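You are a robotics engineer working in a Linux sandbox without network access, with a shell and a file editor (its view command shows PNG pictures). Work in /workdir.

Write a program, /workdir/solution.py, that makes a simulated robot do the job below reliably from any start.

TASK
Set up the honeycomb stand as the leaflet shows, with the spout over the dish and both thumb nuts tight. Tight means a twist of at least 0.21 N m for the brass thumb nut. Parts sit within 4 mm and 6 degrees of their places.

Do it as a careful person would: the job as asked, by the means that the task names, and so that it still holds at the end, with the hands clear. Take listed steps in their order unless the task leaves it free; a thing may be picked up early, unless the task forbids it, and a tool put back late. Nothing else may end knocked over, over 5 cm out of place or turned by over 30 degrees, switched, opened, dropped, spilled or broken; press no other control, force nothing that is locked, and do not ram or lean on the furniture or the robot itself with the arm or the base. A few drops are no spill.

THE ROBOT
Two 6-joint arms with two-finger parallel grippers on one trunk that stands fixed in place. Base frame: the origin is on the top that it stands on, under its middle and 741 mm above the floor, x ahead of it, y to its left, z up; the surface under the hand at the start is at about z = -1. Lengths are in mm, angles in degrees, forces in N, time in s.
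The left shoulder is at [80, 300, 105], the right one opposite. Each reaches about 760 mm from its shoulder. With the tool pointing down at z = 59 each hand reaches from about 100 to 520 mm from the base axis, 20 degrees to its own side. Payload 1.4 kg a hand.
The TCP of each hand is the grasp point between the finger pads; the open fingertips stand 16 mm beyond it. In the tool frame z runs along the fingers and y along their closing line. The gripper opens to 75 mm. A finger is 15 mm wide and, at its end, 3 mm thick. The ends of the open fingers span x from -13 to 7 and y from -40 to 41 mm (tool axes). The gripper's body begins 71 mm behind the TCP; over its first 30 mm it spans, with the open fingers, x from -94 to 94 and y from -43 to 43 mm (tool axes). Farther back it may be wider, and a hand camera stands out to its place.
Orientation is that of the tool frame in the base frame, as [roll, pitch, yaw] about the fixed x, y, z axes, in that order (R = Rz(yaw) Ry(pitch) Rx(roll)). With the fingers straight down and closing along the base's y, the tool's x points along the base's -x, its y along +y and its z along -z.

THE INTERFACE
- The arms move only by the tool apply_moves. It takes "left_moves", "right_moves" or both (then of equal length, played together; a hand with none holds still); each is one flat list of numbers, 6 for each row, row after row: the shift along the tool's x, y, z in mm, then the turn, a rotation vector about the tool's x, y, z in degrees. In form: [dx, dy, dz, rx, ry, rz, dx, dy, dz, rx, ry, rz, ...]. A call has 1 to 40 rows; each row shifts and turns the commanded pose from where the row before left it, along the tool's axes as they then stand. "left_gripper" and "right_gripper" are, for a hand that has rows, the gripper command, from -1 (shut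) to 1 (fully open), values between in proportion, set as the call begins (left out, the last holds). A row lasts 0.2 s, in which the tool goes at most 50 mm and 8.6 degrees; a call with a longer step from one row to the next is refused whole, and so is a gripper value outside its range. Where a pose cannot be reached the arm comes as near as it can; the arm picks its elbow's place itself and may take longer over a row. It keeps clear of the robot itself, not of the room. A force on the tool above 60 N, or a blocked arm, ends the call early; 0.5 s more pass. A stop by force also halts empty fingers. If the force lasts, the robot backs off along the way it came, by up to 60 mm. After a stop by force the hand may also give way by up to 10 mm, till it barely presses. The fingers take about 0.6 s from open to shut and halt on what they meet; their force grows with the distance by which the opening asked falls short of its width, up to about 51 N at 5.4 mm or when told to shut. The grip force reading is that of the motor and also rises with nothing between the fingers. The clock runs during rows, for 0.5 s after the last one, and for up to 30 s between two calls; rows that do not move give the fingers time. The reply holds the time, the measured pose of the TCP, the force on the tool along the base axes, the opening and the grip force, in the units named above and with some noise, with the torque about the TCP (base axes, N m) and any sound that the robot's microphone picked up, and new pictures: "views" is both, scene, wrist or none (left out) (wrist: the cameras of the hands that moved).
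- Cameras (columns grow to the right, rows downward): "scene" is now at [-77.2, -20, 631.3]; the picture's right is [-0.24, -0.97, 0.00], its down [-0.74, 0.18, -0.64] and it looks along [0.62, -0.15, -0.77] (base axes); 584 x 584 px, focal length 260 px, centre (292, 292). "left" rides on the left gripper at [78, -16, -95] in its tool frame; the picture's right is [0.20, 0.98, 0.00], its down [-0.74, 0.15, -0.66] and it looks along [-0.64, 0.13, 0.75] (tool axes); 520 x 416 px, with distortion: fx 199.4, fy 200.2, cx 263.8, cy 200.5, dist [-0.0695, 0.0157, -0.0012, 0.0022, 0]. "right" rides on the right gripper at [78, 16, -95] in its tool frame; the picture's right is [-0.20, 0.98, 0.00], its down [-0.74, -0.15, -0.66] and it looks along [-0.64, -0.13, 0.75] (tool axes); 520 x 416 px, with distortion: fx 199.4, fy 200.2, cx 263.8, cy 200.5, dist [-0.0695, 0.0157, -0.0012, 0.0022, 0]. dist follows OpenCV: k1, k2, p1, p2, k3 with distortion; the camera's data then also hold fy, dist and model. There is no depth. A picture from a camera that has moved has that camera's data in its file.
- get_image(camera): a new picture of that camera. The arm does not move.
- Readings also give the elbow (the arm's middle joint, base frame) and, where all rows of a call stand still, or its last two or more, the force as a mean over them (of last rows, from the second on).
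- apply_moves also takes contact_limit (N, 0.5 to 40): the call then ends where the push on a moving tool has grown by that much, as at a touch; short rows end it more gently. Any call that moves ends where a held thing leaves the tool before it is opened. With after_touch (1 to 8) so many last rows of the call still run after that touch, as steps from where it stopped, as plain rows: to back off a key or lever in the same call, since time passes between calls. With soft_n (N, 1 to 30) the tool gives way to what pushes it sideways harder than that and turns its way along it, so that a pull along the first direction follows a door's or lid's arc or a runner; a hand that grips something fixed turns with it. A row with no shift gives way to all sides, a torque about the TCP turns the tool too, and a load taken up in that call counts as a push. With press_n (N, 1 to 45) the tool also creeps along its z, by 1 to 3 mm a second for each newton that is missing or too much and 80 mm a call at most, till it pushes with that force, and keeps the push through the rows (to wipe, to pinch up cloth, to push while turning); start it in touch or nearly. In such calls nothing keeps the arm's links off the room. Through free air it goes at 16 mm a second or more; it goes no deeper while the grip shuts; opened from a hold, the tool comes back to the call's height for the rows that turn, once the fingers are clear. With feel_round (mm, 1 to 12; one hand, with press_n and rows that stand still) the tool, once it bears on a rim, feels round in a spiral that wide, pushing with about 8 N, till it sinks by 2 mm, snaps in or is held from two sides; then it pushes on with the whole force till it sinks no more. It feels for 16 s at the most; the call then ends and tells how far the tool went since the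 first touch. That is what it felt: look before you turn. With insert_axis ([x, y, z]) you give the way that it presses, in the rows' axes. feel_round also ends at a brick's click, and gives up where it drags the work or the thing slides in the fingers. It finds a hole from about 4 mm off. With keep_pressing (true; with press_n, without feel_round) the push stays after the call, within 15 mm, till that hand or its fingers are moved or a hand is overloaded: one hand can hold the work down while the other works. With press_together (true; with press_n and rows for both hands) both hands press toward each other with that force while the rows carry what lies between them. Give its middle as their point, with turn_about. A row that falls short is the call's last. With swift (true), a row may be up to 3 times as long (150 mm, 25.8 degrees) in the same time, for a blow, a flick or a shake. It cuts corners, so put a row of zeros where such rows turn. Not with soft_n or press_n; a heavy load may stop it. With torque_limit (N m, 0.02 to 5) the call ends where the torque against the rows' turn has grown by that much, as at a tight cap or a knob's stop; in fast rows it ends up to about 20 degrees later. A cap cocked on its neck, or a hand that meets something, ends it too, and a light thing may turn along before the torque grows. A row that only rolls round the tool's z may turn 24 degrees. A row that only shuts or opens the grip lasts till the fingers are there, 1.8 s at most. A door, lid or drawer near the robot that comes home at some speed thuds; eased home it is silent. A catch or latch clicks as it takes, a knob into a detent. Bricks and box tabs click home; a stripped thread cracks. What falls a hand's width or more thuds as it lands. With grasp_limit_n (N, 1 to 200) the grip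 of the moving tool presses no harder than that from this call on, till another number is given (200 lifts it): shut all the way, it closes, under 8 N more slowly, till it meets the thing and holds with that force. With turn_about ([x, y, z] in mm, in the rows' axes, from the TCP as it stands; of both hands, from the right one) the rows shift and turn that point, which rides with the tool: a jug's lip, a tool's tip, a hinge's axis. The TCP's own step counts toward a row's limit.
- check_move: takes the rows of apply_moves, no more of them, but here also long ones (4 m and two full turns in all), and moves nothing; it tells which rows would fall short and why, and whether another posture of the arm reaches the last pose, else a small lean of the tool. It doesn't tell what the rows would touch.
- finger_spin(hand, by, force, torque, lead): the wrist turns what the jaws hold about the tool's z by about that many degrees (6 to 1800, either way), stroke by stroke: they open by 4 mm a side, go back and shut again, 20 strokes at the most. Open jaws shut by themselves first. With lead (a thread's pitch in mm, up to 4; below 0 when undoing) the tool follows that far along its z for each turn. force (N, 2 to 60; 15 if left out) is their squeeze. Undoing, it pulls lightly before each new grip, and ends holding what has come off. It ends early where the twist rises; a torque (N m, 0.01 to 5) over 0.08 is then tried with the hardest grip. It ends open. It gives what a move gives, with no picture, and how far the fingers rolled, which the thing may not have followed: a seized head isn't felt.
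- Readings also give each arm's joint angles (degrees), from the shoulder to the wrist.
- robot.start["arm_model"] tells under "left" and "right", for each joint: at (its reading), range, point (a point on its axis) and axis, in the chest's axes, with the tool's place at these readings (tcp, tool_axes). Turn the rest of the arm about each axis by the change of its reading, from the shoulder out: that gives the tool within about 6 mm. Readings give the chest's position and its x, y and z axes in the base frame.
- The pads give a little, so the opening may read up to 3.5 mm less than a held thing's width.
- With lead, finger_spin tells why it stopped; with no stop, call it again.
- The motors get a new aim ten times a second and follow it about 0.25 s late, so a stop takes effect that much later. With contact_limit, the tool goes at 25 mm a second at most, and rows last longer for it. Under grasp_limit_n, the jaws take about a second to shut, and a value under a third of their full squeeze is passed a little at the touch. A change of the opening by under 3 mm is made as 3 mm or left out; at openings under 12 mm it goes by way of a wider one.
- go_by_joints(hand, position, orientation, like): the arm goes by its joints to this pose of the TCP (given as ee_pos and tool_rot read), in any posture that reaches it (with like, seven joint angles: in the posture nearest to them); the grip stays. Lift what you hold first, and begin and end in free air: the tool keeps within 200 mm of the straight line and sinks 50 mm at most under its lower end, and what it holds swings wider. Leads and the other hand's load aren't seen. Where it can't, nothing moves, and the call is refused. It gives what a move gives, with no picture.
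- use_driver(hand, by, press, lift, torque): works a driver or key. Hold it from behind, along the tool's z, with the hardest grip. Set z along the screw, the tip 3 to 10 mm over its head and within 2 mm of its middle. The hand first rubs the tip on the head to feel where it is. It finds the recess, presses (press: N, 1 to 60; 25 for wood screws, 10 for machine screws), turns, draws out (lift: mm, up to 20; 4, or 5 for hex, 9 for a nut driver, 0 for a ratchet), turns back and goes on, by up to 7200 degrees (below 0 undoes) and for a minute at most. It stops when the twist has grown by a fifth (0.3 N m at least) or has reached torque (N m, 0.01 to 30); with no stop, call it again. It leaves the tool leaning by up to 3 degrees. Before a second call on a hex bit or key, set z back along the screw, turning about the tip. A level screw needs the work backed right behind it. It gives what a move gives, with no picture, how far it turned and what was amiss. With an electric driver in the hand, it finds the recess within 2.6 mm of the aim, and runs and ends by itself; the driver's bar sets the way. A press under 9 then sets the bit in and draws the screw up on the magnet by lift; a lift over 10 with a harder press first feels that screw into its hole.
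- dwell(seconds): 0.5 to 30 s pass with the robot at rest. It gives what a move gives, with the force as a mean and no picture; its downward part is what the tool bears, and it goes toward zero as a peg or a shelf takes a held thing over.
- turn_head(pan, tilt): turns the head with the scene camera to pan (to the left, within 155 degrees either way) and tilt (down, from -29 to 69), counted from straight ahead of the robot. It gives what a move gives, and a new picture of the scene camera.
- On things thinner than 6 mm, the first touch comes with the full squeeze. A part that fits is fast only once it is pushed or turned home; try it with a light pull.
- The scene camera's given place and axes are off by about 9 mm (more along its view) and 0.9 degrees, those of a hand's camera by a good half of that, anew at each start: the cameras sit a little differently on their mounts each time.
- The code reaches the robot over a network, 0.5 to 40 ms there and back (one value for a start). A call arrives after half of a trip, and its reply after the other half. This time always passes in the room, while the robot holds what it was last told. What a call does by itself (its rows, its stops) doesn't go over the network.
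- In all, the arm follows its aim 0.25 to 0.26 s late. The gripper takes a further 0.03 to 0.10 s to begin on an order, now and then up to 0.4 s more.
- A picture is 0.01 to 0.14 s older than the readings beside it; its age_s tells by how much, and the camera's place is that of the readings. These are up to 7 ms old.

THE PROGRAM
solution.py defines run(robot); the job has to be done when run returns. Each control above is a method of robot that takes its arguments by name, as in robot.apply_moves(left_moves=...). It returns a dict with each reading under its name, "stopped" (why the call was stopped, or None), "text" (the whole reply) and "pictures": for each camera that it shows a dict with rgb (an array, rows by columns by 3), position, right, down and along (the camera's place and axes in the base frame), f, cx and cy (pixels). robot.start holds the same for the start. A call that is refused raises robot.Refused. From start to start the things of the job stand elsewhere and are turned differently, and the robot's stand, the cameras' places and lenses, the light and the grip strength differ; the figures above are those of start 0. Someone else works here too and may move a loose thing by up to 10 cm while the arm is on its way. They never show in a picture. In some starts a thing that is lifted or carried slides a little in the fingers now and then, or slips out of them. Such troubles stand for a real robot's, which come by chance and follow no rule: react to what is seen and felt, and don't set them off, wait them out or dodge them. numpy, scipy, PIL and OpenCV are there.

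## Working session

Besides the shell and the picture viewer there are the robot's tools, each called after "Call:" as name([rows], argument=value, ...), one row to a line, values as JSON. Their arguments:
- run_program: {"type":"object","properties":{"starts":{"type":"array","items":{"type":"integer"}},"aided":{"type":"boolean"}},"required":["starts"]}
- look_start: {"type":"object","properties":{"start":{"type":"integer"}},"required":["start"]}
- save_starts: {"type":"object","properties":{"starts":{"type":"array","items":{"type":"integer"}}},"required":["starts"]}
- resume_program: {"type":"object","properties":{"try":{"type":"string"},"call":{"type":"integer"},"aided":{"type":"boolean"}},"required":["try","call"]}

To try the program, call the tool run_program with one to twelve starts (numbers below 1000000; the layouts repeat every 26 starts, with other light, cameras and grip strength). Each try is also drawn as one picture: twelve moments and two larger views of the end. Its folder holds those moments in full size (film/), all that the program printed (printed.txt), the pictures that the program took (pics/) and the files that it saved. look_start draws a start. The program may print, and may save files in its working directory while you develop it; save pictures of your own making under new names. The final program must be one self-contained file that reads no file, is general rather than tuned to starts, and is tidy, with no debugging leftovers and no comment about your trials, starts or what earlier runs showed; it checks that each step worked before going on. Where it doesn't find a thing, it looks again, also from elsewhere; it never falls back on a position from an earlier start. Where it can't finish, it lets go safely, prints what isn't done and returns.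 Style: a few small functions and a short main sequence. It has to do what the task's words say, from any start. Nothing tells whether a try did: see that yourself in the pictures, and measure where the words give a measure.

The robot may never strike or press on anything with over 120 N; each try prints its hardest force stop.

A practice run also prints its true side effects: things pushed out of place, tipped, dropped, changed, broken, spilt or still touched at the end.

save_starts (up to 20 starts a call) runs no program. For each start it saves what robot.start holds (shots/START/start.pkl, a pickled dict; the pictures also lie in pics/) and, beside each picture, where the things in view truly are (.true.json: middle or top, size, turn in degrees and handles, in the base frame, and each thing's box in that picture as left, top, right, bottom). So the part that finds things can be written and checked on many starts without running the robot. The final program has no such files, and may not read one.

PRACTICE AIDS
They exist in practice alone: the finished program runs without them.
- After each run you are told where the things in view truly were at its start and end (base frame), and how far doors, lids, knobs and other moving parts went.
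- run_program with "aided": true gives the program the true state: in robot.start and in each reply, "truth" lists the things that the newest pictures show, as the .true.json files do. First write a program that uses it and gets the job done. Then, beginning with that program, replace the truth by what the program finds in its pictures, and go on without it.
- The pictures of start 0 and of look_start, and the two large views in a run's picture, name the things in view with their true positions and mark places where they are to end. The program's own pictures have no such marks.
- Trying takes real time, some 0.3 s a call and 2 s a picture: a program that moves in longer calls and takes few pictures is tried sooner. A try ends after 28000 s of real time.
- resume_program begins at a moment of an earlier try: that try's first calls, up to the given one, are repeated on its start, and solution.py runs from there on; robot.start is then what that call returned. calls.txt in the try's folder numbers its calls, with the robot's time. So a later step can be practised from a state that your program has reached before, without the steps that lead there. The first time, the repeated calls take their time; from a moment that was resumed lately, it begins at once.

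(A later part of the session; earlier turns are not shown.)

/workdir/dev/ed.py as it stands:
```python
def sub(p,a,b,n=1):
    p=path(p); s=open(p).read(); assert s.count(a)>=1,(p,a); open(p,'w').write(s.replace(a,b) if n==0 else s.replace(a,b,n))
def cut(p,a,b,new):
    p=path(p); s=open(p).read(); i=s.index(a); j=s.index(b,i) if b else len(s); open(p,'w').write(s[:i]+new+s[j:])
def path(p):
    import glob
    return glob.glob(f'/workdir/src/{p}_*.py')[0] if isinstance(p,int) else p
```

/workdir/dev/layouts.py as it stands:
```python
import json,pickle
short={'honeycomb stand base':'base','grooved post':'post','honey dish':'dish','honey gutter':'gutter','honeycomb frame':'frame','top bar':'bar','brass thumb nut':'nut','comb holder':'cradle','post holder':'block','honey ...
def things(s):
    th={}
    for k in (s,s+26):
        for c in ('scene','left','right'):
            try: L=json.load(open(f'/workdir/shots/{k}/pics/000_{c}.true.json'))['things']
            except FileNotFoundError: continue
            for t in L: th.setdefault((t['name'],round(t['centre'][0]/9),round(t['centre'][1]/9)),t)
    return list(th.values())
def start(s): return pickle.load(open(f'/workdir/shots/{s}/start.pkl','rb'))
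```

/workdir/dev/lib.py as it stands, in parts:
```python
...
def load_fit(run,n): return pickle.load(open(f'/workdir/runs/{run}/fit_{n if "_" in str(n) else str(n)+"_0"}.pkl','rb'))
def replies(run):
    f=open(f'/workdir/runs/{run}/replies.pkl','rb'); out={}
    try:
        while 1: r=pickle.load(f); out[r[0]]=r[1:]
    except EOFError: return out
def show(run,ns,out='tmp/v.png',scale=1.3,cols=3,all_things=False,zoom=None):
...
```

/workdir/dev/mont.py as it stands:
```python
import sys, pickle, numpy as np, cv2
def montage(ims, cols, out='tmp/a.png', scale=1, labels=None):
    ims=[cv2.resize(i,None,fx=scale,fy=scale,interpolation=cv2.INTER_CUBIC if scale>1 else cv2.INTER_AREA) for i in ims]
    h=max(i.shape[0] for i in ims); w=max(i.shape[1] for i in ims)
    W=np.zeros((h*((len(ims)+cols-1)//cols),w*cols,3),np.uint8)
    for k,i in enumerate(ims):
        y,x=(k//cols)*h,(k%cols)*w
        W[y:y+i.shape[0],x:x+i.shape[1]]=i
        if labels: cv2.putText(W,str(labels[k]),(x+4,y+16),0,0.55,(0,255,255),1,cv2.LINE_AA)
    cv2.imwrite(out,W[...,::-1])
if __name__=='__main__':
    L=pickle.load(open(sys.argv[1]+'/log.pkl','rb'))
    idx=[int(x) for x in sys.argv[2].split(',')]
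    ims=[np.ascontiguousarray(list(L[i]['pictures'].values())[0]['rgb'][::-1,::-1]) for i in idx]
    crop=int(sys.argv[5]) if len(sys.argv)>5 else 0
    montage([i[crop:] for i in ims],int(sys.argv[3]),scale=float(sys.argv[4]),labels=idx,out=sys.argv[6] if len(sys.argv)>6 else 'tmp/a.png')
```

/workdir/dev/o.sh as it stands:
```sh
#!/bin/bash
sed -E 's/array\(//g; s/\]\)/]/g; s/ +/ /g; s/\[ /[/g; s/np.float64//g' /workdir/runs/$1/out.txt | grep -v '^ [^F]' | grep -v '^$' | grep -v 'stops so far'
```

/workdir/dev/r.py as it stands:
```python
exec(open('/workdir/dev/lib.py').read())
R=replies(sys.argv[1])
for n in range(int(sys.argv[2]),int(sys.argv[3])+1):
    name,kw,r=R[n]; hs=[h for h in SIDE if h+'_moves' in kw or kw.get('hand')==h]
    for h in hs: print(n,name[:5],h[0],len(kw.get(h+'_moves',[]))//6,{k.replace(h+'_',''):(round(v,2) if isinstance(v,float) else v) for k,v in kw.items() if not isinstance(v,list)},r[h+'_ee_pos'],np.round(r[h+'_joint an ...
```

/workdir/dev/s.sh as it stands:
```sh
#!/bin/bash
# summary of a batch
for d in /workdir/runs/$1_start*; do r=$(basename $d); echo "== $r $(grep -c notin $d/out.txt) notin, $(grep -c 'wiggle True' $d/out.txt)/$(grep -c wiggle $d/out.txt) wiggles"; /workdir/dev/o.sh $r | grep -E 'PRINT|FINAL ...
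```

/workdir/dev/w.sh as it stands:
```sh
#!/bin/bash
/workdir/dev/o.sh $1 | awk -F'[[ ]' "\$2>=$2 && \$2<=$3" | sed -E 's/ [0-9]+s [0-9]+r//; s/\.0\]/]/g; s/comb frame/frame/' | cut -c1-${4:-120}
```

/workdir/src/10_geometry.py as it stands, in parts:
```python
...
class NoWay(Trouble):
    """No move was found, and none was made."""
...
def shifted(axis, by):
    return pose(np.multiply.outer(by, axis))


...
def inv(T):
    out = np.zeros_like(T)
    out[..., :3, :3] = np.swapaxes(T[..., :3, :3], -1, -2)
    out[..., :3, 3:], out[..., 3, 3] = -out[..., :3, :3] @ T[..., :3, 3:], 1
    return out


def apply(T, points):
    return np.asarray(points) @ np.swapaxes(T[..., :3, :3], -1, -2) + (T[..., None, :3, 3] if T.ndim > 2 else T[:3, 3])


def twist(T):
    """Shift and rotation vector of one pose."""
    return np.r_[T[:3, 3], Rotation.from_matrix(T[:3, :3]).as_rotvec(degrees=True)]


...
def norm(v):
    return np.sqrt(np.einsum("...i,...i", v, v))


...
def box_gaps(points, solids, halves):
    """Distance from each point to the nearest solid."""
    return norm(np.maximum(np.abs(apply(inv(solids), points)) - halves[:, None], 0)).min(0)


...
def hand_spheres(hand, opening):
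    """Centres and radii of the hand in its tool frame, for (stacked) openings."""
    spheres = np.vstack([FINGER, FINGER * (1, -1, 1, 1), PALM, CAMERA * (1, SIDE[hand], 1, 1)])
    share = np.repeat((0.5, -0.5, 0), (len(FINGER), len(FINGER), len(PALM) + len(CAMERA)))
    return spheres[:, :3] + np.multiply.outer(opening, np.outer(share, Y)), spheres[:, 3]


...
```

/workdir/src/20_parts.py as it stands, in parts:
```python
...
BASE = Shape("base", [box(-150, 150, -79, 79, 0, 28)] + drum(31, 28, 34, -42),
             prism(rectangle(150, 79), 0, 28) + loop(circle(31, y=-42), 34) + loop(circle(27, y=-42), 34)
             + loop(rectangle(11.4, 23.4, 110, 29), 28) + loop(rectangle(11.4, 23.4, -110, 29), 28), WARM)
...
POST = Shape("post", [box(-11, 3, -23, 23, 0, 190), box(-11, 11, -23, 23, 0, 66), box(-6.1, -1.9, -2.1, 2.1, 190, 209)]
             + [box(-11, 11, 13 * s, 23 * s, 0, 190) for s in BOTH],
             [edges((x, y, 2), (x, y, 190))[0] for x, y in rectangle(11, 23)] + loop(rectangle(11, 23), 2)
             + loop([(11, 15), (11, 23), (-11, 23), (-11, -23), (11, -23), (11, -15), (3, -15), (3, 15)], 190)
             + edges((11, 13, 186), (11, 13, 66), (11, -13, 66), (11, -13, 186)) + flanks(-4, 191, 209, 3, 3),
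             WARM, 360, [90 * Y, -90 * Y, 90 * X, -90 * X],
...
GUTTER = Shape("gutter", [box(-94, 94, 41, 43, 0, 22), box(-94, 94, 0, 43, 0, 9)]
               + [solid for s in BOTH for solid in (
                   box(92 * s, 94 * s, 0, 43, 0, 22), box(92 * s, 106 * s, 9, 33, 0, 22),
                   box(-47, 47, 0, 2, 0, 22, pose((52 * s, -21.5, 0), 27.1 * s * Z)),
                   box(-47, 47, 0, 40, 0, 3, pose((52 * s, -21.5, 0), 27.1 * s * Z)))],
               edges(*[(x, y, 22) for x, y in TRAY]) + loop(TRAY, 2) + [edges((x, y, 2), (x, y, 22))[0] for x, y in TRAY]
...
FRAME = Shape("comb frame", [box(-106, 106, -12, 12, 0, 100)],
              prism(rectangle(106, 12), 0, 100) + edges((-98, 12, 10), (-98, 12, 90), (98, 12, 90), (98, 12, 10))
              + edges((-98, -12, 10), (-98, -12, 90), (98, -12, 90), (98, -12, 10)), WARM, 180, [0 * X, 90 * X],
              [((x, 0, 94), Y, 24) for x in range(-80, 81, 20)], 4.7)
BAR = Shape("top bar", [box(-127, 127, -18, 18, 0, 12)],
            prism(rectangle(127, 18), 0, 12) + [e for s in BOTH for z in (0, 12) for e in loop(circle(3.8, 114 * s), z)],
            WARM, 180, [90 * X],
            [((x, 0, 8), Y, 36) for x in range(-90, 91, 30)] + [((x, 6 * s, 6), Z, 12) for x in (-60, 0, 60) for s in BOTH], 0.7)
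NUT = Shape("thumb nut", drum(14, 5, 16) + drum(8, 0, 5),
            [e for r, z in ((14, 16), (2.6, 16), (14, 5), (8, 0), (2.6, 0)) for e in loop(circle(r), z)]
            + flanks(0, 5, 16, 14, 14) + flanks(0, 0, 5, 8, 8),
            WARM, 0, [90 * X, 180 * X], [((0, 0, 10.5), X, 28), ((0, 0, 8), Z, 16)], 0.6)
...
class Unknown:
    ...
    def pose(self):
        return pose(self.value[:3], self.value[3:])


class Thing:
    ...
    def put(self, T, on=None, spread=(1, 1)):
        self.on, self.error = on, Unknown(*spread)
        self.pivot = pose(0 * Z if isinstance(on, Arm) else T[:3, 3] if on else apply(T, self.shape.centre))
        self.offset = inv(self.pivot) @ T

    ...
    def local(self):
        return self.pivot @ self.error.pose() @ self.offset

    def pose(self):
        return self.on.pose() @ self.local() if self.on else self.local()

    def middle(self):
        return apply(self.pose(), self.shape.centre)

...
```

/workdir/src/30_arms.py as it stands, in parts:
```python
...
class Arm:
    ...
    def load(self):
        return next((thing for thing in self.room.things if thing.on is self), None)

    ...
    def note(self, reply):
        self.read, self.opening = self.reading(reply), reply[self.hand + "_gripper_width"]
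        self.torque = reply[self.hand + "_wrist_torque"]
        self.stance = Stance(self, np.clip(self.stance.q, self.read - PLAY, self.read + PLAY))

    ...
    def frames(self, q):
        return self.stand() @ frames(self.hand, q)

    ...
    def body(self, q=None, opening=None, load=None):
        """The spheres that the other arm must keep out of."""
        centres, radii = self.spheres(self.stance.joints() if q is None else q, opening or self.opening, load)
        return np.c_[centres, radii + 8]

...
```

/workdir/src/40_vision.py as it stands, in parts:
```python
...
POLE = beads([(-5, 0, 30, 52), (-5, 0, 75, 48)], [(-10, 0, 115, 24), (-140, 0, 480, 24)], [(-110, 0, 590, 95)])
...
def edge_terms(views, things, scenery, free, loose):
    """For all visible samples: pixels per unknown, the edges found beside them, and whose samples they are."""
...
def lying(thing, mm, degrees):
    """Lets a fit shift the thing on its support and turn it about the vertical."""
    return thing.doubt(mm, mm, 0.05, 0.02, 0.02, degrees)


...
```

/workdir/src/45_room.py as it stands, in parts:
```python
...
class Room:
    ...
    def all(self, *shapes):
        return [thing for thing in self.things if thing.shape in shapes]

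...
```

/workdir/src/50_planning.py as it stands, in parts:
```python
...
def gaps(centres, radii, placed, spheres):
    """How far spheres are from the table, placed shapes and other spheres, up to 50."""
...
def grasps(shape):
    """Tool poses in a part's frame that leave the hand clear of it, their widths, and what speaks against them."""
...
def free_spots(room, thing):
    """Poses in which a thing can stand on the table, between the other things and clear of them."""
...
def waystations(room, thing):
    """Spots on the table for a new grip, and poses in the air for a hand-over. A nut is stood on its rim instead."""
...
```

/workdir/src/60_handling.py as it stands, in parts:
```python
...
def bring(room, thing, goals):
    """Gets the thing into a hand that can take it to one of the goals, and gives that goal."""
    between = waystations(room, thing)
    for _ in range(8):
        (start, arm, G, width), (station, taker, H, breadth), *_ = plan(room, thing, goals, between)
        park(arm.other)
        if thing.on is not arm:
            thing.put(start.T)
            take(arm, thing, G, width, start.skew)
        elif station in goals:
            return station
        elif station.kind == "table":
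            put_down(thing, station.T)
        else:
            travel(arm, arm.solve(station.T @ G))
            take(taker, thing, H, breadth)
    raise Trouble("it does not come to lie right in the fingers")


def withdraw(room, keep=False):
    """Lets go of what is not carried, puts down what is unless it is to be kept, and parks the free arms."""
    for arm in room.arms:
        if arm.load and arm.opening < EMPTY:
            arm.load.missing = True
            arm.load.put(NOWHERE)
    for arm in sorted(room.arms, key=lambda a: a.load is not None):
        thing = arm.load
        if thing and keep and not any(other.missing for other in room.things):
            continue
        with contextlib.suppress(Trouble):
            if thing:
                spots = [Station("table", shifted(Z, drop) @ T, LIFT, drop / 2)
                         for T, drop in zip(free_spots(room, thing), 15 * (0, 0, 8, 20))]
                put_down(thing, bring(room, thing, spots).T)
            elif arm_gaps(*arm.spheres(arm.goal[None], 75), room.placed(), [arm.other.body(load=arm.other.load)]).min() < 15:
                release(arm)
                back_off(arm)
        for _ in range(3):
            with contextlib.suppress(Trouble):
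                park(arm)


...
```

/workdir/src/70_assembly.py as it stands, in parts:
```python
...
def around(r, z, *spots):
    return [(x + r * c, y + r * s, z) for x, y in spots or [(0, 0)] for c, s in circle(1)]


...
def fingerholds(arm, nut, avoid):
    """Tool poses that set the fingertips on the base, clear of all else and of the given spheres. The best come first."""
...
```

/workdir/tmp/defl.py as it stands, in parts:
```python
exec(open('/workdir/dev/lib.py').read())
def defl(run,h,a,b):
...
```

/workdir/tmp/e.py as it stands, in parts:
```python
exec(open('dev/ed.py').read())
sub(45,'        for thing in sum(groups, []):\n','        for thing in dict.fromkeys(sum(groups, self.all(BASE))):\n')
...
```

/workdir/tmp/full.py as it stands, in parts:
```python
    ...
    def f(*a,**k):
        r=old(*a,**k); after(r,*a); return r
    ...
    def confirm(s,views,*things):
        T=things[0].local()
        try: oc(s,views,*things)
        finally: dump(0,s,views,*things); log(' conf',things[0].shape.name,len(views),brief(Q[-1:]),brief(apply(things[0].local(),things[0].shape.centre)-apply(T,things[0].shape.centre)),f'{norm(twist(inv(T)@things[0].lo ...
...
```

```bash
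cd /workdir; dev/s.sh 049 130 | grep -v FINAL; grep -h steady runs/049_*/out.txt | awk '{print $5}' | sort | uniq -c; tail -32 runs/049_start314/out.txt | cut -c1-170
```

```text
== 049_start313 0 notin, 0/1 wiggles
[446 1169s] PRINT thumb nut: tight at 0.43 N m
[501 1319s] found base [358 -241 17.1] up1
[674 1703s] PRINT thumb nut: tight at 0.43 N m
== 049_start314 0 notin, 0/0 wiggles
[212 690s] PRINT gutter: the gutter is not where it was
[264 838s] found gutter [461.4 -294.9 11] up1
[284 905s] PRINT gutter: the fingers did not get hold of it
ValueError: attempt to get argmin of an empty sequence
== 049_start315 1 notin, 2/3 wiggles
[510 1248s] PRINT thumb nut: tight at 0.44 N m
[705 1649s] PRINT thumb nut: tight at 0.42 N m
== 049_start316 0 notin, 1/1 wiggles
[341 906s] PRINT thumb nut: stopped in row 11 (left hand): the held thing left the tool
[395 1058s] found thumb nut [170.2 10.9 8] up-1
[562 1449s] PRINT thumb nut: tight at 0.38 N m
[621 1607s] found base [310.9 243.7 16.7] up1
[634 1640s] PRINT thumb nut: stopped in row 1 (left hand): the held thing left the tool
[688 1791s] found thumb nut [335.6 34.3 8] up1
[837 2144s] PRINT thumb nut: tight at 0.44 N m
[892 2293s] found base [310.8 243.4 16.7] up1
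== 049_start317 1 notin, 1/1 wiggles
[435 1091s] PRINT thumb nut: tight at 0.41 N m
[490 1240s] found base [322.3 -237.9 16.8] up1
[686 1657s] PRINT thumb nut: tight at 0.44 N m
[742 1813s] found base [322.2 -237.7 16.7] up1
== 049_start318 0 notin, 3/3 wiggles
[518 1304s] PRINT thumb nut: tight at 0.40 N m
[573 1454s] found base [373.2 263.3 16.8] up1
[752 1851s] PRINT thumb nut: tight at 0.42 N m
== 049_start319 5 notin, 4/8 wiggles
[259 683s] PRINT comb frame: stopped in row 6 (left hand): the held thing left the tool
[312 828s] found comb frame [479.8 410.6 56] up1
[350 921s] PRINT comb frame: stopped in row 6 (right hand): the held thing left the tool
[404 1075s] found comb frame [203.2 232.1 50.1] up1
[529 1361s] TEXT heard: thud
[531 1363s] PRINT thumb nut: stopped in row 21 (left hand): the held thing left the tool
[584 1512s] found thumb nut [489.1 133.8 12.9] up-0
[595 1553s] PRINT thumb nut: stopped in row 6 (right hand): the held thing left the tool
[648 1702s] found thumb nut [448.7 -189.2 8] up1
[827 2097s] PRINT thumb nut: tight at 0.43 N m
[845 2142s] PRINT thumb nut: stopped in row 14 (left hand): the held thing left the tool
[901 2295s] found thumb nut [439.7 34.4 8] up1
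[1094 2712s] PRINT thumb nut: tight at 0.48 N m
== 049_start320 1 notin, 1/2 wiggles
[274 701s] PRINT top bar: the top bar is not where it was
[326 846s] found top bar [234.3 -227.8 6] up1
[373 971s] TEXT heard: thud
[375 972s] PRINT thumb nut: stopped in row 12 (right hand): the held thing left the tool
[428 1122s] found thumb nut [111.7 -248.8 8] up1
[438 1170s] TEXT right hand out of reach,  (row 5: the arm would meet the robot's body; short by 6 mm and 0 degrees)
[440 1172s] PRINT thumb nut: out of reach
[597 1566s] PRINT thumb nut: tight at 0.42 N m
[655 1741s] found base [294.9 34.4 16.5] up1
[828 2121s] PRINT thumb nut: tight at 0.44 N m
== 049_start321 1 notin, 1/1 wiggles
[519 1244s] PRINT thumb nut: tight at 0.43 N m
[697 1634s] PRINT thumb nut: tight at 0.43 N m
== 049_start322 1 notin, 2/3 wiggles
[504 1308s] PRINT thumb nut: tight at 0.41 N m
[560 1461s] found base [259.2 114.7 16.7] up1
[730 1847s] PRINT thumb nut: tight at 0.44 N m
== 049_start323 9 notin, 2/10 wiggles
[59 205s] PRINT dish: the dish is not where it was
[111 351s] found dish [200.2 -212.6 17.1] up1
[205 637s] PRINT post: it slid in the fingers
[306 847s] PRINT post: it does not go in
[669 1701s] PRINT thumb nut: tight at 0.51 N m
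[852 2074s] PRINT thumb nut: tight at 0.49 N m
== 049_start324 0 notin, 1/1 wiggles
[278 778s] PRINT top bar: the top bar is not where it was
[330 923s] found top bar [253.8 -436.5 6] up1
[530 1369s] PRINT thumb nut: tight at 0.49 N m
[780 1820s] PRINT thumb nut: tight at 0.43 N m
      8 False
     14 True
    grip(arm, width, spare=4 + abs(twist(skew)[3]))
    ~~~~^^^^^^^^^^^^^^^^^^^^^^^^^^^^^^^^^^^^^^^^^^^
  File "solution.py", line 1313, in grip
    raise Trouble("the fingers did not get hold of it")
<run_path>.Trouble: the fingers did not get hold of it

During handling of the above exception, another exception occurred:

Traceback (most recent call last):
  File "solution.py", line 1931, in run
    wrap(Room,'explore',lambda r,s:rooms.append(s)); _run(Spy(robot))
                                                     ~~~~^^^^^^^^^^^^
  File "solution.py", line 1802, in run
    persist(room, install, left[0])
    ~~~~~~~^^^^^^^^^^^^^^^^^^^^^^^^
  File "solution.py", line 1437, in persist
    withdraw(room, keep=attempt % 2 == 0)
    ~~~~~~~~^^^^^^^^^^^^^^^^^^^^^^^^^^^^^
  File "solution.py", line 1418, in withdraw
    put_down(thing, bring(room, thing, spots).T)
                    ~~~~~^^^^^^^^^^^^^^^^^^^^
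  File "solution.py", line 1389, in bring
    (start, arm, G, width), (station, taker, H, breadth), *_ = plan(room, thing, goals, between)
                                                               ~~~~^^^^^^^^^^^^^^^^^^^^^^^^^^^^^
  File "solution.py", line 1380, in plan
    return Plan(room, thing, goals, between).chain(skews)
           ~~~~~~~~~~~~~~~~~~~~~~~~~~~~~~~~~~~~~~~^^^^^^^
  File "solution.py", line 1235, in chain
    direct = {(a, g): [(self.goals[k], a, g)] for (a, g), k in np.ndenumerate(last.argmin(0))}
                                                                              ~~~~~~~~~~~^^^
ValueError: attempt to get argmin of an empty sequence
```

```bash
cd /workdir && sed -n '/^class Station/,$p' src/50_planning.py; dev/w.sh 049_start314 260 290 170; python dev/r.py 049_start314 274 289 | cut -c1-160
```

```text
class Station:
    """A pose in which a part is taken or let go, the poses it is held in beside that, and the cost of using it."""

    def __init__(self, kind, T, lift, cost=0, swing=0, skew=np.eye(4)):
        self.kind, self.T, self.cost, self.skew = kind, T, cost, skew
        self.grace = 1.5 if kind == "start" else 0.5  # what was planned for a later grip must still pass when it is due
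        self.held = shifted(Z, np.linspace(0, lift, int(lift / 30) + 1 + (lift > 0))) @ T
        if swing:
            self.held = np.vstack([T @ turned(Z, [swing, swing / 2]), self.held])


def headroom(room, thing):
    """How far a thing has to be lifted to come free."""
    heights = np.arange(LIFT, 170, 15)
    points = apply(shifted(Z, heights) @ thing.pose(), thing.shape.points)
    return heights[(gaps(points, np.zeros(points.shape[1]), room.placed(thing), POLE).min(1) > 12).argmax()]


def free_spots(room, thing):
    """Poses in which a thing can stand on the table, between the other things and clear of them."""
    shape, placed = thing.shape, room.placed(thing)
    spots = RNG.dirichlet(np.full(len(placed), 0.15), 1200) @ np.array([T[:3, 3] * (1, 1, 0) for T, _ in placed])
    poses = pose(spots, np.outer(RNG.uniform(0, 360, len(spots)), Z)) @ shape.rests[0]
    around = apply(poses, shape.points[::3]) * (1, 1, 0) + 60 * Z
    raised = [(shifted(Z, 54) @ T, other) for T, other in placed]
    return poses[gaps(around, np.zeros(around.shape[1]), raised, POLE).min(1) > 35][:150]


def waystations(room, thing):
    """Spots on the table for a new grip, and poses in the air for a hand-over. A nut is stood on its rim instead."""
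    shape, spots = thing.shape, free_spots(room, thing)
    stations = [Station("table", T, LIFT, 3 + shape.centre[2] / 12) for T in spots]
    if shape is NUT:
        return stations + [Station("table", shape.grounded(T @ turned(X, tip)), LIFT, 6 + abs(tip - 93) / 6)
                           for T in spots for tip in (80, 90, 105)]
    turns = np.vstack([Rotation.random(170, RNG).as_rotvec(degrees=True), np.outer(RNG.uniform(0, 360, 80), Z)])
    aloft = pose(RNG.uniform((220, -130, 150), (480, 130, 430), (250, 3)), turns) @ pose(-shape.centre)
    return stations + [Station("air", T, 0, 3 + 200 / shape.radius) for T in aloft]


class Plan:
    """Finds the cheapest chain of grasps that takes a part to one of its goals."""

    def __init__(self, room, thing, goals, between):
        self.room, self.thing, self.goals, self.between = room, thing, goals, between
        self.G, self.widths, self.flaws = grasps(thing.shape)
        if thing.on in room.arms:
            self.G = np.vstack([self.G, [inv(thing.local())]])
            self.widths, self.flaws = np.r_[self.widths, thing.on.opening], np.r_[self.flaws, 0]
        self.costs, self.checked = {}, set()
        self.hands = [hand_spheres(hand, np.minimum(self.widths + 24, 75)) for hand in SIDE]
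        marks = apply(self.G, [(0, 0, 0), (-40, 0, -60), (-44, 0, -130), (80, 0, -105)])
        sizes = (20, 58, 50, 40)
        self.clash = np.any([cdist(marks[:, i], marks[:, j]) < sizes[i] + sizes[j] for i in range(4) for j in range(4)], 0)

    def rough(self, station):
        """Cost of each arm and grasp at a station, judged by reach, height and balance alone."""
        if station not in self.costs:
            tools, shape = station.T @ self.G @ station.skew, self.thing.shape
            spare, worry = np.stack([(arm.leeway(q), arm.worry(q)) for arm in self.room.arms for q in [arm.solve(tools)]], 1)
            low = tools[:, 2, 3] + [((centres @ tools[:, 2, :3, None])[..., 0] - radii).min(1) for centres, radii in self.hands]
            torque = shape.weight * norm((tools[:, :3, 3] - apply(station.T, shape.centre))[:, :2])
            possible = (spare > 2 - station.grace) & (low > 0.5 - station.grace)
            self.costs[station] = np.where(possible, worry + (torque / 100) ** 2 + self.flaws, np.inf)
        return self.costs[station]

    def postures(self, station, a, g):
        """An arm's leeway, its spheres and the gaps they should keep, while it uses grasps at a station."""
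        arm, G = self.room.arms[a], self.G[g][:, None] @ station.skew
        tools = np.concatenate([station.held @ G, station.T @ G @ shifted(Z, [-BACK / 3, -BACK * 2 / 3])], 1)
        opening = np.minimum(self.widths[g] + (12 if station.kind == "goal" else 24), 75)
        q = arm.solve(tools)
        centres, radii = arm.spheres(q.reshape(-1, 6), opening.repeat(q.shape[1]))
        wanted = 1.5 + 0.07 * np.maximum(norm(centres - tools[..., :3, 3].reshape(-1, 1, 3)) - 20, 0)
        return arm.leeway(q, opening[:, None]).min(1), centres, radii, wanted

    def check(self, station, a, g, partner=()):
        """Adds what the way in and out and the surroundings cost, and gives the sum of that."""
        g = [k for k in g if (station, a, k, *partner) not in self.checked]
        if not g:
            return 0
        self.checked.update((station, a, k, *partner) for k in g)
        spare, centres, radii, wanted = self.postures(station, a, g)
        other = self.room.arms[1 - a]
        others = [other.body(other.berth, 75)]
        others += [other.body(other.solve(station.T @ self.G[h]), min(self.widths[h] + 24, 75)) for h in partner]
        gap = arm_gaps(centres, radii, self.room.placed(self.thing), others)
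        clear = ((gap + station.grace) / wanted[:, :-1]).reshape(len(g), -1).min(1)
        extra = np.where((spare > 0) & (clear > 0), 5 * np.exp(-np.abs(spare) / 2) + 8 * np.exp(-2.5 * np.abs(clear)), np.inf)
        self.costs[station][a, g] += extra
        return extra.sum()

    def exact(self, station):
        for a, costs in enumerate(self.rough(station)):
            self.check(station, a, np.flatnonzero(costs < np.inf))
        return self.costs[station]

    def extend(self, value, chains):
        """Allows one more change of grip. Gives, for each arm and grasp, the cost still to come and its chain."""
        better, longer = value.copy(), dict(chains)
        for station in self.between:
            costs = self.rough(station)
            onward = costs + value + station.cost
            for a in (0, 1):
                b = 1 - a if station.kind == "air" else onward.min(1).argmin()
                old, new = np.flatnonzero(costs[a] + onward[b].min() < better[a]), np.flatnonzero(onward[b] < np.inf)
                if len(old):
                    totals = np.where(self.clash[old][:, new] & (station.kind == "air"), np.inf, costs[a, old, None] + onward[b, new])
                    for g, total, h in zip(old, totals.min(1), new[totals.argmin(1)]):
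                        if total < better[a, g]:
                            better[a, g], longer[a, g] = total, [(station, b, h)] + chains[b, h]
        return better, longer

    def chain(self, skews):
        """The stations in turn, each with the arm and the grasp that hold the part from there on."""
        thing, lift = self.thing, headroom(self.room, self.thing)
        ways = thing.shape.ways if thing.shape in (NUT, FRAME) else SQUARE
        starts = [Station("start", thing.pose() @ way, lift, norm(twist(skew)) / 4, skew=skew) for way in ways for skew in skews]
        if thing.on in self.room.arms:
            firsts = np.full((1, 2, len(self.G)), np.inf)
            firsts[0, self.room.arms.index(thing.on), -1] = 0
        else:
            firsts = np.array([self.exact(start) + start.cost for start in starts])
        first, last = firsts.min(0), np.array([self.exact(goal) + goal.cost for goal in self.goals])
        direct = {(a, g): [(self.goals[k], a, g)] for (a, g), k in np.ndenumerate(last.argmin(0))}
        best, total = None, np.inf
        for patience in np.linspace(1.5, 20, 200):
            value, chains = last.min(0), direct
            for changes in (1, 2, 3):
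                if (first + value).min() > first.min() + last.min() + 4 * changes:
                    value, chains = self.extend(value, chains)
            a, g = np.unravel_index((first + value).argmin(), value.shape)
            cost, chain = (first + value)[a, g], [(starts[firsts[:, a, g].argmin()], a, g)] + chains[a, g]
            if total <= cost + patience:
                break
            for (_, a, g), (station, b, h) in zip(chain, chain[1:-1]):
                cost += self.check(station, a, [g], (h,) * (station.kind == "air"))
                cost += self.check(station, b, [h], (g,) * (station.kind == "air"))
            if cost < total:
                best, total = chain, cost
        if not best:
            raise NoWay("no way to grasp it and bring it there")
        return [(station, self.room.arms[a], self.G[g], self.widths[g]) for station, a, g in best]
[264] found gutter [461.4 -294.9 11] up1
[264] checkpoint gutter
[268] conf gutter 1 [1] [-8.3 -0.6 -0] 0.6
[275] conf gutter 1 [0.9] [-0.1 -0.2 4] 0.5
[275] took right 2.0 [2.7 42.3 33]
[280] conf gutter 2 [0.9] [-0.0 0.7 -1.8] 0.9
[284] PRINT gutter: the fingers did not get hold of it
[289] Traceback (most recent call last):
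274 apply r 1 {} [423.1, -258.8, 52.5] [14, 34, 0, 79, 72, 97, -39] F [0.0, -0.2, -1.8] w 2.0 53.9  
275 apply r 1 {'views': 'wrist'} [423.0, -258.7, 52.4] [14, 34, 0, 79, 72, 97, -39] F [-0.8, -0.2, -2.3] w 2.0 53.9  
276 apply r 33 {} [353.8, -82.4, 393.4] [29, -14, 0, 81, 44, 81, 28] F [-0.7, -1.1, -0.3] w 2.0 53.7  
277 apply r 33 {} [413.9, 50.6, 380.0] [48, 5, 0, 120, -57, 114, 113] F [0.1, 1.4, -0.5] w 2.0 54.1  
278 apply l 27 {} [366.0, 196.8, 351.3] [0, -40, 0, 131, -9, 45, -30] F [0.2, 2.0, 0.3] w 74.6 0.0  
279 apply l 27 {'gripper': -0.31} [428.5, 125.7, 281.8] [21, -22, 0, 141, -25, 66, -106] F [-0.8, 0.3, 0.6] w 26.3 0.1  
280 apply l 1 {'views': 'wrist'} [428.5, 125.7, 281.9] [21, -22, 0, 141, -25, 66, -106] F [-0.4, -0.3, -0.2] w 26.3 0.2  
280 apply r 1 {'views': 'wrist'} [413.9, 50.6, 380.0] [48, 5, 0, 120, -57, 114, 113] F [0.6, 0.1, -0.8] w 2.0 53.5  
281 apply l 3 {} [441.6, 112.5, 282.8] [24, -18, 0, 138, -25, 72, -106] F [-1.9, 3.0, -0.2] w 26.3 0.1  
282 apply l 4 {} [459.4, 95.9, 284.5] [25, -13, 0, 133, -25, 71, -107] F [-5.1, 3.4, -2.1] w 26.1 0.1  
283 apply l 4 {} [479.3, 75.9, 286.7] [25, -7, 0, 126, -22, 66, -108] F [-5.2, 5.7, -0.7] w 26.1 0.0  
284 apply l 1 {'grasp_limit_n': 200, 'gripper': -1.0} [478.3, 71.9, 287.7] [25, -6, 0, 126, -23, 65, -108] F [-4.4, 7.1, -1.2] w 0.0 41.0  
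285 apply l 2 {} [478.9, 73.3, 287.7] [25, -7, 0, 126, -23, 65, -108] F [-4.6, 3.9, -2.0] w 0.0 40.7  
286 apply l 1 {'gripper': -0.63} [479.4, 75.0, 283.5] [24, -7, 0, 126, -22, 65, -108] F [-4.0, 2.3, 0.5] w 14.0 0.1  
287 apply l 6 {} [461.1, 97.2, 284.0] [22, -13, 0, 130, -20, 63, -108] F [0.0, 0.4, -0.2] w 14.0 0.1  
288 apply l 24 {} [496.2, 408.8, 269.9] [-15, -3, 0, 96, 28, 75, -58] F [-2.2, -0.2, -2.4] w 14.0 0.0  
289 apply l 23 {} [212.5, 629.0, 322.4] [-65, 11, 0, 48, 83, 90, -3] F [0.1, 0.4, 0.1] w 14.0 0.0  
```

```bash
cd /workdir && cat > tmp/a.py <<'E'
exec(open('/workdir/dev/lib.py').read())
show('049_start314',[275,280],scale=1.2)
R=replies('049_start314')
for n in range(279,290):
    r=R[n][2]; print(n,r['right_ee_pos'],r['right_force'],r['right_gripper_width'],[(t['centre'],t['yaw'],t['tilt']) for t in r.get('truth',[]) if 'gutter' in t['name']])
room,views,things,tr,res=load_fit('049_start314',280); g=things[0]; print(g.middle(),twist(inv(g.local())))
l=room.arms[0]; l.note(R[283][2]); print(l.hand,twist(inv(g.pose())@l.pose()))
print([len(free_spots(room,g)) for _ in range(10)])
E
python tmp/a.py; grep -n -A12 '^GUTTER' src/20_parts.py | cut -c1-200
```

```text
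279 [413.9, 50.5, 380.0] [0.5, -0.5, -1.7] 2.0 [([441.0, 82.0, 336.0], -67.0, 102)]
280 [413.9, 50.6, 380.0] [0.6, 0.1, -0.8] 2.0 [([441.0, 82.0, 336.0], -67.0, 102)]
281 [421.6, 40.8, 379.9] [0.8, -2.2, -0.6] 2.0 [([451.0, 70.0, 337.0], -70.0, 102)]
282 [432.1, 25.6, 380.6] [2.6, -4.1, -0.1] 2.0 [([465.0, 52.0, 338.0], -75.0, 103)]
283 [442.7, 8.0, 382.6] [5.6, -5.6, -0.8] 2.1 [([480.0, 31.0, 341.0], -80.0, 104)]
284 [436.5, 17.9, 382.4] [3.9, -5.6, -1.4] 2.1 [([472.0, 43.0, 340.0], -77.0, 104)]
285 [436.6, 17.9, 382.4] [3.8, -3.4, -0.7] 2.0 [([472.0, 43.0, 340.0], -77.0, 104)]
286 [436.3, 17.4, 383.5] [3.8, -3.0, -0.8] 2.0 [([472.0, 43.0, 342.0], -77.0, 104)]
287 [423.0, 34.9, 384.9] [1.2, -1.1, -0.6] 2.0 [([455.0, 64.0, 343.0], -71.0, 104)]
288 [416.3, 46.5, 381.1] [0.1, -0.2, -1.3] 2.0 [([445.0, 77.0, 338.0], -68.0, 102)]
289 [416.3, 46.6, 381.1] [0.3, -0.4, 0.4] 2.0 [([445.0, 77.0, 338.0], -68.0, 102)]
[444.4   81.09 352.41] [   2.62   41.22   31.85   -0.83 -169.54   -0.92]
left [ 33.25 -30.54  -0.79 -26.13 112.82  15.93]
[0, 0, 0, 0, 0, 0, 0, 0, 0, 0]
90:GUTTER = Shape("gutter", [box(-94, 94, 41, 43, 0, 22), box(-94, 94, 0, 43, 0, 9)]
91-               + [solid for s in BOTH for solid in (
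92-                   box(92 * s, 94 * s, 0, 43, 0, 22), box(92 * s, 106 * s, 9, 33, 0, 22),
93-                   box(-47, 47, 0, 2, 0, 22, pose((52 * s, -21.5, 0), 27.1 * s * Z)),
94-                   box(-47, 47, 0, 40, 0, 3, pose((52 * s, -21.5, 0), 27.1 * s * Z)))],
95-               edges(*[(x, y, 22) for x, y in TRAY]) + loop(TRAY, 2) + [edges((x, y, 2), (x, y, 22))[0] for x, y in TRAY]
96-               + edges(*[(x, y, 22) for x, y in ((9, -41.2), (92, 1.2), (92, 41), (-92, 41), (-92, 1.2), (-9, -41.2))])
97-               + prism(rectangle(6, 12, 100, 21), 0, 22) + prism(rectangle(6, 12, -100, 21), 0, 22),
98-               0.3 * LIGHT - WARM, 360, [180 * X, -90 * X],
99-               [((x, 42, 19.5), Y, 2) for x in (-70, -35, 0, 35, 70)]
100-               + [((x * s, 0.512 * x - 47, 12.5 + 0.04 * x), (43 * s, -84, 0), 2) for x in (22, 45, 68) for s in BOTH], 1.8)
101-FRAME = Shape("comb frame", [box(-106, 106, -12, 12, 0, 100)],
102-              prism(rectangle(106, 12), 0, 100) + edges((-98, 12, 10), (-98, 12, 90), (98, 12, 90), (98, 12, 10))
```

View /workdir/tmp/v.png

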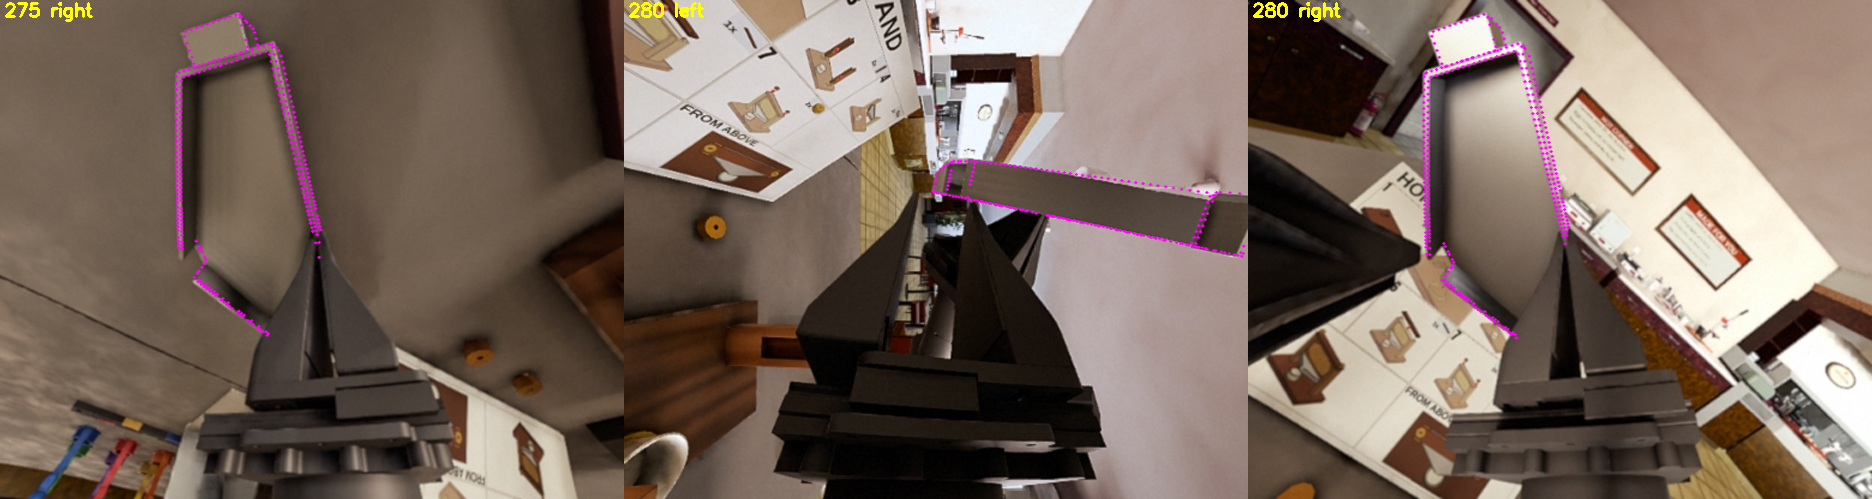

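```bash
cd /workdir && sed -n '1,/^class Station/p' src/50_planning.py | sed -n '/^BACK\|^LIFT\|^def grasps\|^@functools/,$p' | head -70; grep -n 'BACK.*=' src/*.py | head -3; grep -h 'did not get hold' runs/0[34]*/out.txt | sed 's/.*PRINT//' | sort | uniq -c; grep -l 'did not get hold' runs/03[3-9]*/out.txt runs/04*/out.txt
```

```text
BACK, LIFT = 45, 35
SQUARE, SKEWED = [np.eye(4)], [pose(aside * Y, slant * X) for aside in (-6, 0, 6) for slant in (-28, -14, 0, 14, 28)]


def gaps(centres, radii, placed, spheres):
    """How far spheres are from the table, placed shapes and other spheres, up to 50."""
    points, gap = centres.reshape(-1, 3), np.minimum(centres[..., 2], radii + 50).ravel()
    groups = np.array_split(spheres, len(spheres) // 16 + 1)
    middles = [apply(T, shape.centre) for T, shape in placed] + [group[:, :3].mean(0) for group in groups]
    apart = cdist(middles, points)
    for (T, shape), far in zip(placed, apart):
        near = np.flatnonzero(far - shape.radius < gap)
        if len(near):
            gap[near] = np.minimum(gap[near], box_gaps(points[near], T @ shape.solids, shape.halves))
    for group, middle, far in zip(groups, middles[len(placed):], apart[len(placed):]):
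        near = np.flatnonzero(far - (norm(group[:, :3] - middle) + group[:, 3]).max() < gap)
        gap[near] = np.minimum(gap[near], (cdist(group[:, :3], points[near]) - group[:, 3:]).min(0))
    return gap.reshape(centres.shape[:-1]) - radii


def arm_gaps(centres, radii, placed, spheres):
    """Like gaps, for an arm's spheres. The hand also keeps off its own upper arm, though at need it may come close."""
    gap = gaps(centres, radii, placed, np.vstack([POLE + (0, 0, 0, 14), *spheres]))
    hand = slice(-sum(map(len, LIMBS.values())))
    for k in range(-len(LIMBS[1]) - 2, 0):
        apart = norm(centres[:, hand] - centres[:, k, None]) - radii[hand] - radii[k]
        gap[:, hand] = np.minimum(gap[:, hand], np.maximum(apart - 8, 0.3 * apart + 5))
    return gap[:, :-1]


def route(arm, goal, opening):
    """Joint angles between which the arm can go straight to the goal, clear of everything."""
    placed, others, ends = arm.room.placed(), [arm.other.body(load=arm.other.load)], np.array([arm.goal, goal])

    def clearance(q):
        return arm_gaps(*arm.spheres(q, opening, arm.load), placed, others)

    def farthest(a, b):
        """How far the way from a to b is free. Near its two ends, the route may be as tight as they are."""
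        steps = np.linspace(a, b, int(norm((b - a) * LEVERS) / 12) + 2)[1:]
        for q in np.array_split(steps, len(steps) // 12 + 1):
            needed = (tight + (margin / 80) ** 2 * np.maximum(cdist(q * LEVERS, ends * LEVERS) + 4 * margin - 120, 0)[..., None]).min(1)
            free = (clearance(q) > np.minimum(needed, margin)).all(1) & (arm.leeway(q, opening) > spare)
            if not free.all():
                return np.vstack([a, q])[free.argmin()]
            a = q[-1]
        return b

    def grow(tree, target):
        way = tree[norm(([way[-1] for way in tree] - target) * LEVERS).argmin()]
        tree.append(way + [farthest(way[-1], target)])
        return tree[-1][-1]

    def shorten(way):
        nodes, short = [q for a, b in zip(way, way[1:]) for q in np.linspace(a, b, 4)[1:]], way[:1]
        while nodes:
            k = next((k for k in reversed(range(len(nodes))) if farthest(short[-1], nodes[k]) is nodes[k]), 0)
            nodes, short = nodes[k + 1:], short + [nodes[k]]
        return short

    tight, spare = np.minimum(clearance(ends), 0.8 * clearance(ends)) - 1, min(2, *arm.leeway(ends, opening)) - 0.1
    trees, margin = ([[ends[0]]], [[goal]]), 30
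    for attempt in range(3000):
        spread = RNG.uniform(5, 70) * RNG.normal((0, -0.4, -0.3, 0, 0, 0), 4 / LEVERS)
        target = ends[0] + np.clip(RNG.uniform(-0.4, 1.4), 0, 1) * (goal - ends[0]) + spread
        if attempt % 6 in (1, 2):
            target = arm.solve(shifted(Z, RNG.uniform(0, 10) ** 2) @ arm.frames(ends[attempt % 2])[6] @ shifted(Z, -RNG.uniform(0, 11) ** 2))
        node = grow(trees[attempt % 2], np.clip(target, *(RANGE.T + arm.offsets.value + [[2], [-2]])) if attempt else goal)
        if grow(trees[1 - attempt % 2], node) is node:
            return shorten(shorten(trees[1][-1] + trees[0][-1][-2::-1])[::-1])
src/30_arms.py:5:PARKED, FAR_BACK = np.array([(65, 12, -42, 80, 0, 0), (130, 45, -64, 60, 0, 0)], float)
src/50_planning.py:3:BACK, LIFT = 45, 35
      1     raise Trouble("the fingers did not get hold of it")
      1  comb frame: the fingers did not get hold of it
      1  gutter: the fingers did not get hold of it
      2  thumb nut: the fingers did not get hold of it
      1 <run_path>.Trouble: the fingers did not get hold of it
runs/037_start208/out.txt
runs/046_start304/out.txt
runs/049_start314/out.txt
```

```bash
cd /workdir && grep -h -B1 -A26 '^def grasps' src/*.py; cat > tmp/a.py <<'E'
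exec(open('/workdir/dev/lib.py').read())
room,views,things,tr,res=load_fit('049_start314',280); g=things[0]; l=room.arms[0]
H=inv(g.pose())@l.frames(l.goal)[6]
G,W,F=grasps(GUTTER); k=np.argmin([norm(twist(inv(H)@x)[[0,1,3,4,5]]) for x in G]); print(twist(G[k]),twist(inv(H)@G[k]),F[k],twist(inv(l.pose())@g.pose()@G[k]))
c,r=hand_spheres('left',26.)
def clr(x,back): return (box_gaps(apply(x@shifted(Z,-back),c),GUTTER.solids,GUTTER.halves)-r).min()
print([round(clr(G[k],b),1) for b in range(0,50,5)])
C=np.array([min(clr(x,b) for b in range(0,50,5)) for x in G]); print(len(C),np.histogram(C,[-9,-2,0,1,2,3,5,8,30]))
E
python tmp/a.py
```

```text
@functools.cache
def grasps(shape):
    """Tool poses in a part's frame that leave the hand clear of it, their widths, and what speaks against them."""
    found = []
    for (centre, across, width), flip, shallow in itertools.product(shape.pinches, BOTH, (0, 1)):
        turn = Rotation.align_vectors([flip * np.array(across)], [Y])[0].as_rotvec(degrees=True)
        G = pose(centre, turn) @ turned(Y, np.arange(0, 360, 5 if shape is NUT else 10)) @ shifted(Z, -10 * shallow)
        for hand in SIDE:
            centres, radii = hand_spheres(hand, width + 10)
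            gap = box_gaps(apply(G, centres).reshape(-1, 3), shape.solids, shape.halves).reshape(len(G), len(radii)) - radii
            G = G[(gap > np.where(centres[:, 2] < -65, 8, 0)).all(1)]
        found += [(T, width, 0.6 * shallow) for T in G]
    return [np.array(column) for column in zip(*found)]


class Station:
    """A pose in which a part is taken or let go, the poses it is held in beside that, and the cost of using it."""

    def __init__(self, kind, T, lift, cost=0, swing=0, skew=np.eye(4)):
        self.kind, self.T, self.cost, self.skew = kind, T, cost, skew
        self.grace = 1.5 if kind == "start" else 0.5  # what was planned for a later grip must still pass when it is due
        self.held = shifted(Z, np.linspace(0, lift, int(lift / 30) + 1 + (lift > 0))) @ T
        if swing:
            self.held = np.vstack([T @ turned(Z, [swing, swing / 2]), self.held])


def headroom(room, thing):
    """How far a thing has to be lifted to come free."""
[ 14.29 -39.68  18.38 -28.3  117.37  16.34] [-2.51  2.72 42.81  0.57  0.73 -0.44] 0.6 [-3.81  4.21 44.24  0.65  0.94  0.95]
[np.float64(2.4), np.float64(3.4), np.float64(3.4), np.float64(3.0), np.float64(3.3), np.float64(2.7), np.float64(3.3), np.float64(2.4), np.float64(3.4), np.float64(6.0)]
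212 (array([ 0, 26,  8,  8, 56, 72, 42,  0]), array([-9, -2,  0,  1,  2,  3,  5,  8, 30]))
```

```bash
cd /workdir && python - <<'E'
exec(open('dev/ed.py').read())
sub(50,'''def free_spots(room, thing):
    """Poses in which a thing can stand on the table, between the other things and clear of them."""''','''def free_spots(room, thing, margin=35):
    """Poses in which a thing can stand on the table, between the other things and clear of them. Tight ones come last."""''')
sub(50,"""    return poses[gaps(around, np.zeros(around.shape[1]), raised, POLE).min(1) > 35][:150]
""","""    clear = gaps(around, np.zeros(around.shape[1]), raised, POLE).min(1)
    return poses[np.argsort(-np.minimum(clear, 35), kind="stable")[:min(np.sum(clear > margin), 150)]]
""")
sub(60,"zip(free_spots(room, thing), 15","zip(free_spots(room, thing, 10), 15")
sub(60,'''    between = waystations(room, thing)
    for _ in range(8):''','''    if not goals:
        raise NoWay("no room to put it down")
    between = waystations(room, thing)
    for _ in range(8):''')
E
grep -n -B2 -A4 'free_spots(room, thing, 10)' src/60_handling.py; cat > tmp/a.py <<'E'
exec(open('/workdir/dev/lib.py').read())
import traceback
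def t(name,f):
    try: print(name,f())
    except Exception as e: print(name,'EXC',repr(e)[:100],traceback.extract_tb(e.__traceback__)[-1].name)
room,views,things,tr,res=load_fit('049_start314',280); g=things[0]
print([len(free_spots(room,g,10)) for _ in range(10)])
base=room.all(BASE)[0]; post=room.all(POST)[0]; nut=room.all(NUT)[0]
t('confirm empty',lambda:room.confirm([],lying(post,3,3)))
t('edge empty',lambda:edge_terms([],[post],room.things,[post.error],0))
base.put(pose((1500,0,0))); t('holds',lambda:fingerholds(room.arms[0],nut,[room.arms[1].body()]).shape)
import re
for d in sorted(glob.glob('/workdir/runs/04[49]_start*')):
    n=re.findall(r'\[(\d+) [^\]]*\] checkpoint gutter',open(d+'/out.txt').read())[0]; room=pickle.load(open(f'{d}/ck_{n}.pkl','rb'))['room']
    print(d[-3:],[(len(free_spots(room,x)),len(free_spots(room,x,10))) for x in room.all(GUTTER,FRAME,BAR)],end='; ')
E
python tmp/a.py; grep -n -A32 '^def edge_terms' src/40_vision.py | cut -d- -f2-; grep -n -A3 '^class Trouble\|^class NoWay' src/*.py
```

```text
162-            if thing:
163-                spots = [Station("table", shifted(Z, drop) @ T, LIFT, drop / 2)
164:                         for T, drop in zip(free_spots(room, thing, 10), 15 * (0, 0, 8, 20))]
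165-                put_down(thing, bring(room, thing, spots).T)
166-            elif arm_gaps(*arm.spheres(arm.goal[None], 75), room.placed(), [arm.other.body(load=arm.other.load)]).min() < 15:
167-                release(arm)
168-                back_off(arm)
[4, 4, 6, 5, 3, 4, 7, 5, 2, 7]
confirm empty None
edge empty [array([], shape=(0, 6), dtype=float64), array([], shape=(0, 6), dtype=float64), array([], shape=(0, 6), dtype=float64), array([], dtype=int64)]
holds (0, 4, 4)
294 [(2, 11), (8, 38), (3, 20)]; 296 [(16, 69), (14, 74), (2, 22)]; 297 [(36, 77), (27, 87), (25, 60)]; 298 [(7, 43), (13, 54), (2, 16)]; 300 [(11, 61), (17, 64), (2, 35)]; 301 [(25, 105), (30, 108), (2, 44)]; 304 [(40, 128), (54, 129), (23, 78)]; 307 [(11, 101), (14, 77), (8, 32)]; 308 [(12, 90), (20, 98), (4, 43)]; 309 [(2, 66), (10, 44), (0, 13)]; 310 [(14, 78), (5, 27), (0, 14)]; 312 [(23, 86), (22, 66), (4, 29)]; 313 [(20, 57), (29, 67), (6, 36)]; 314 [(3, 39), (13, 61), (0, 7)]; 315 [(9, 56), (7, 51), (2, 28)]; 316 [(4, 60), (24, 96), (0, 13)]; 317 [(25, 71), (19, 66), (18, 44)]; 318 [(25, 109), (59, 105), (11, 64)]; 319 [(13, 49), (23, 62), (6, 17)]; 320 [(3, 12), (4, 43), (0, 13)]; 321 [(6, 45), (19, 43), (1, 13)]; 322 [(14, 96), (17, 72), (9, 30)]; 323 [(22, 85), (37, 71), (14, 58)]; 324 [(4, 59), (9, 53), (2, 16)]; 105:def edge_terms(views, things, scenery, free, loose):
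    """For all visible samples: pixels per unknown, the edges found beside them, and whose samples they are."""
    terms = [(np.zeros((0, 6 * len(free))), np.zeros((0, 6)), np.zeros((0, 6)), np.zeros(0, int))]
    for view in views:
        (C, camera_moves), blockers = view.chain(), view.blockers({*scenery, *things})
        for k, thing in enumerate(things):
            T, moves = thing.chain(view)
            points, pixels, along = outline(view, C, T, thing.shape, blockers)
            if len(points):
                nudged = view.project(apply(inv(C), points[:, None] + 0.1 * np.eye(3)))[0]
                push = 10 * np.einsum("nij,nj->ni", nudged - pixels[:, None], along[:, ::-1] * (1, -1))
                J = np.c_[push, np.cross(points, push)] @ columns(free, moves, camera_moves)
                reach = int(np.clip(2 * loose * norm(J).max(), 3, 24))
                terms.append((J, *crossings(view, pixels, along, reach), np.full(len(J), k)))
    return [np.concatenate(t) for t in zip(*terms)]


def align(J, offsets, strengths, H, g, starts):
    """Draws the samples onto the edges from many starts at once. Gives the best step and how well each sample fits."""
    steps = RNG.normal(size=(starts, len(g))) * np.linspace(0, 1.4, starts)[:, None] ** 0.5
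    for blur in (3, 3, 2, 2, 1.4, 1.4, 1, 1, 0.7, 0.6, 0.6)[0 if starts > 1 else 5:]:
        miss = offsets - (steps @ J.T)[..., None]
        pull = strengths * np.exp(-0.5 * (miss / blur) ** 2)
        fit = pull.sum(-1)
        score = np.log(fit + 0.15).sum(1) + steps @ g - 0.5 * (steps @ H * steps).sum(1)
        order = np.argsort(-score)[:1 + len(steps) * (blur > 0.6) * 3 // 4]
        share = 0.6 / (fit[order] + 0.15) / blur ** 2
        ahead = (share * (pull * offsets).sum(-1)[order]) @ J + g
        steps = np.linalg.solve(J.T * (share * fit[order])[:, None] @ J + H, ahead[..., None])[..., 0]
    return steps[0], np.minimum(fit[order[0]], 1)


def advance(free, step):
src/10_geometry.py:24:class Trouble(Exception):
src/10_geometry.py-25-    """A step did not work."""
src/10_geometry.py-26-
src/10_geometry.py-27-
src/10_geometry.py:28:class NoWay(Trouble):
src/10_geometry.py-29-    """No move was found, and none was made."""
src/10_geometry.py-30-
src/10_geometry.py-31-
```

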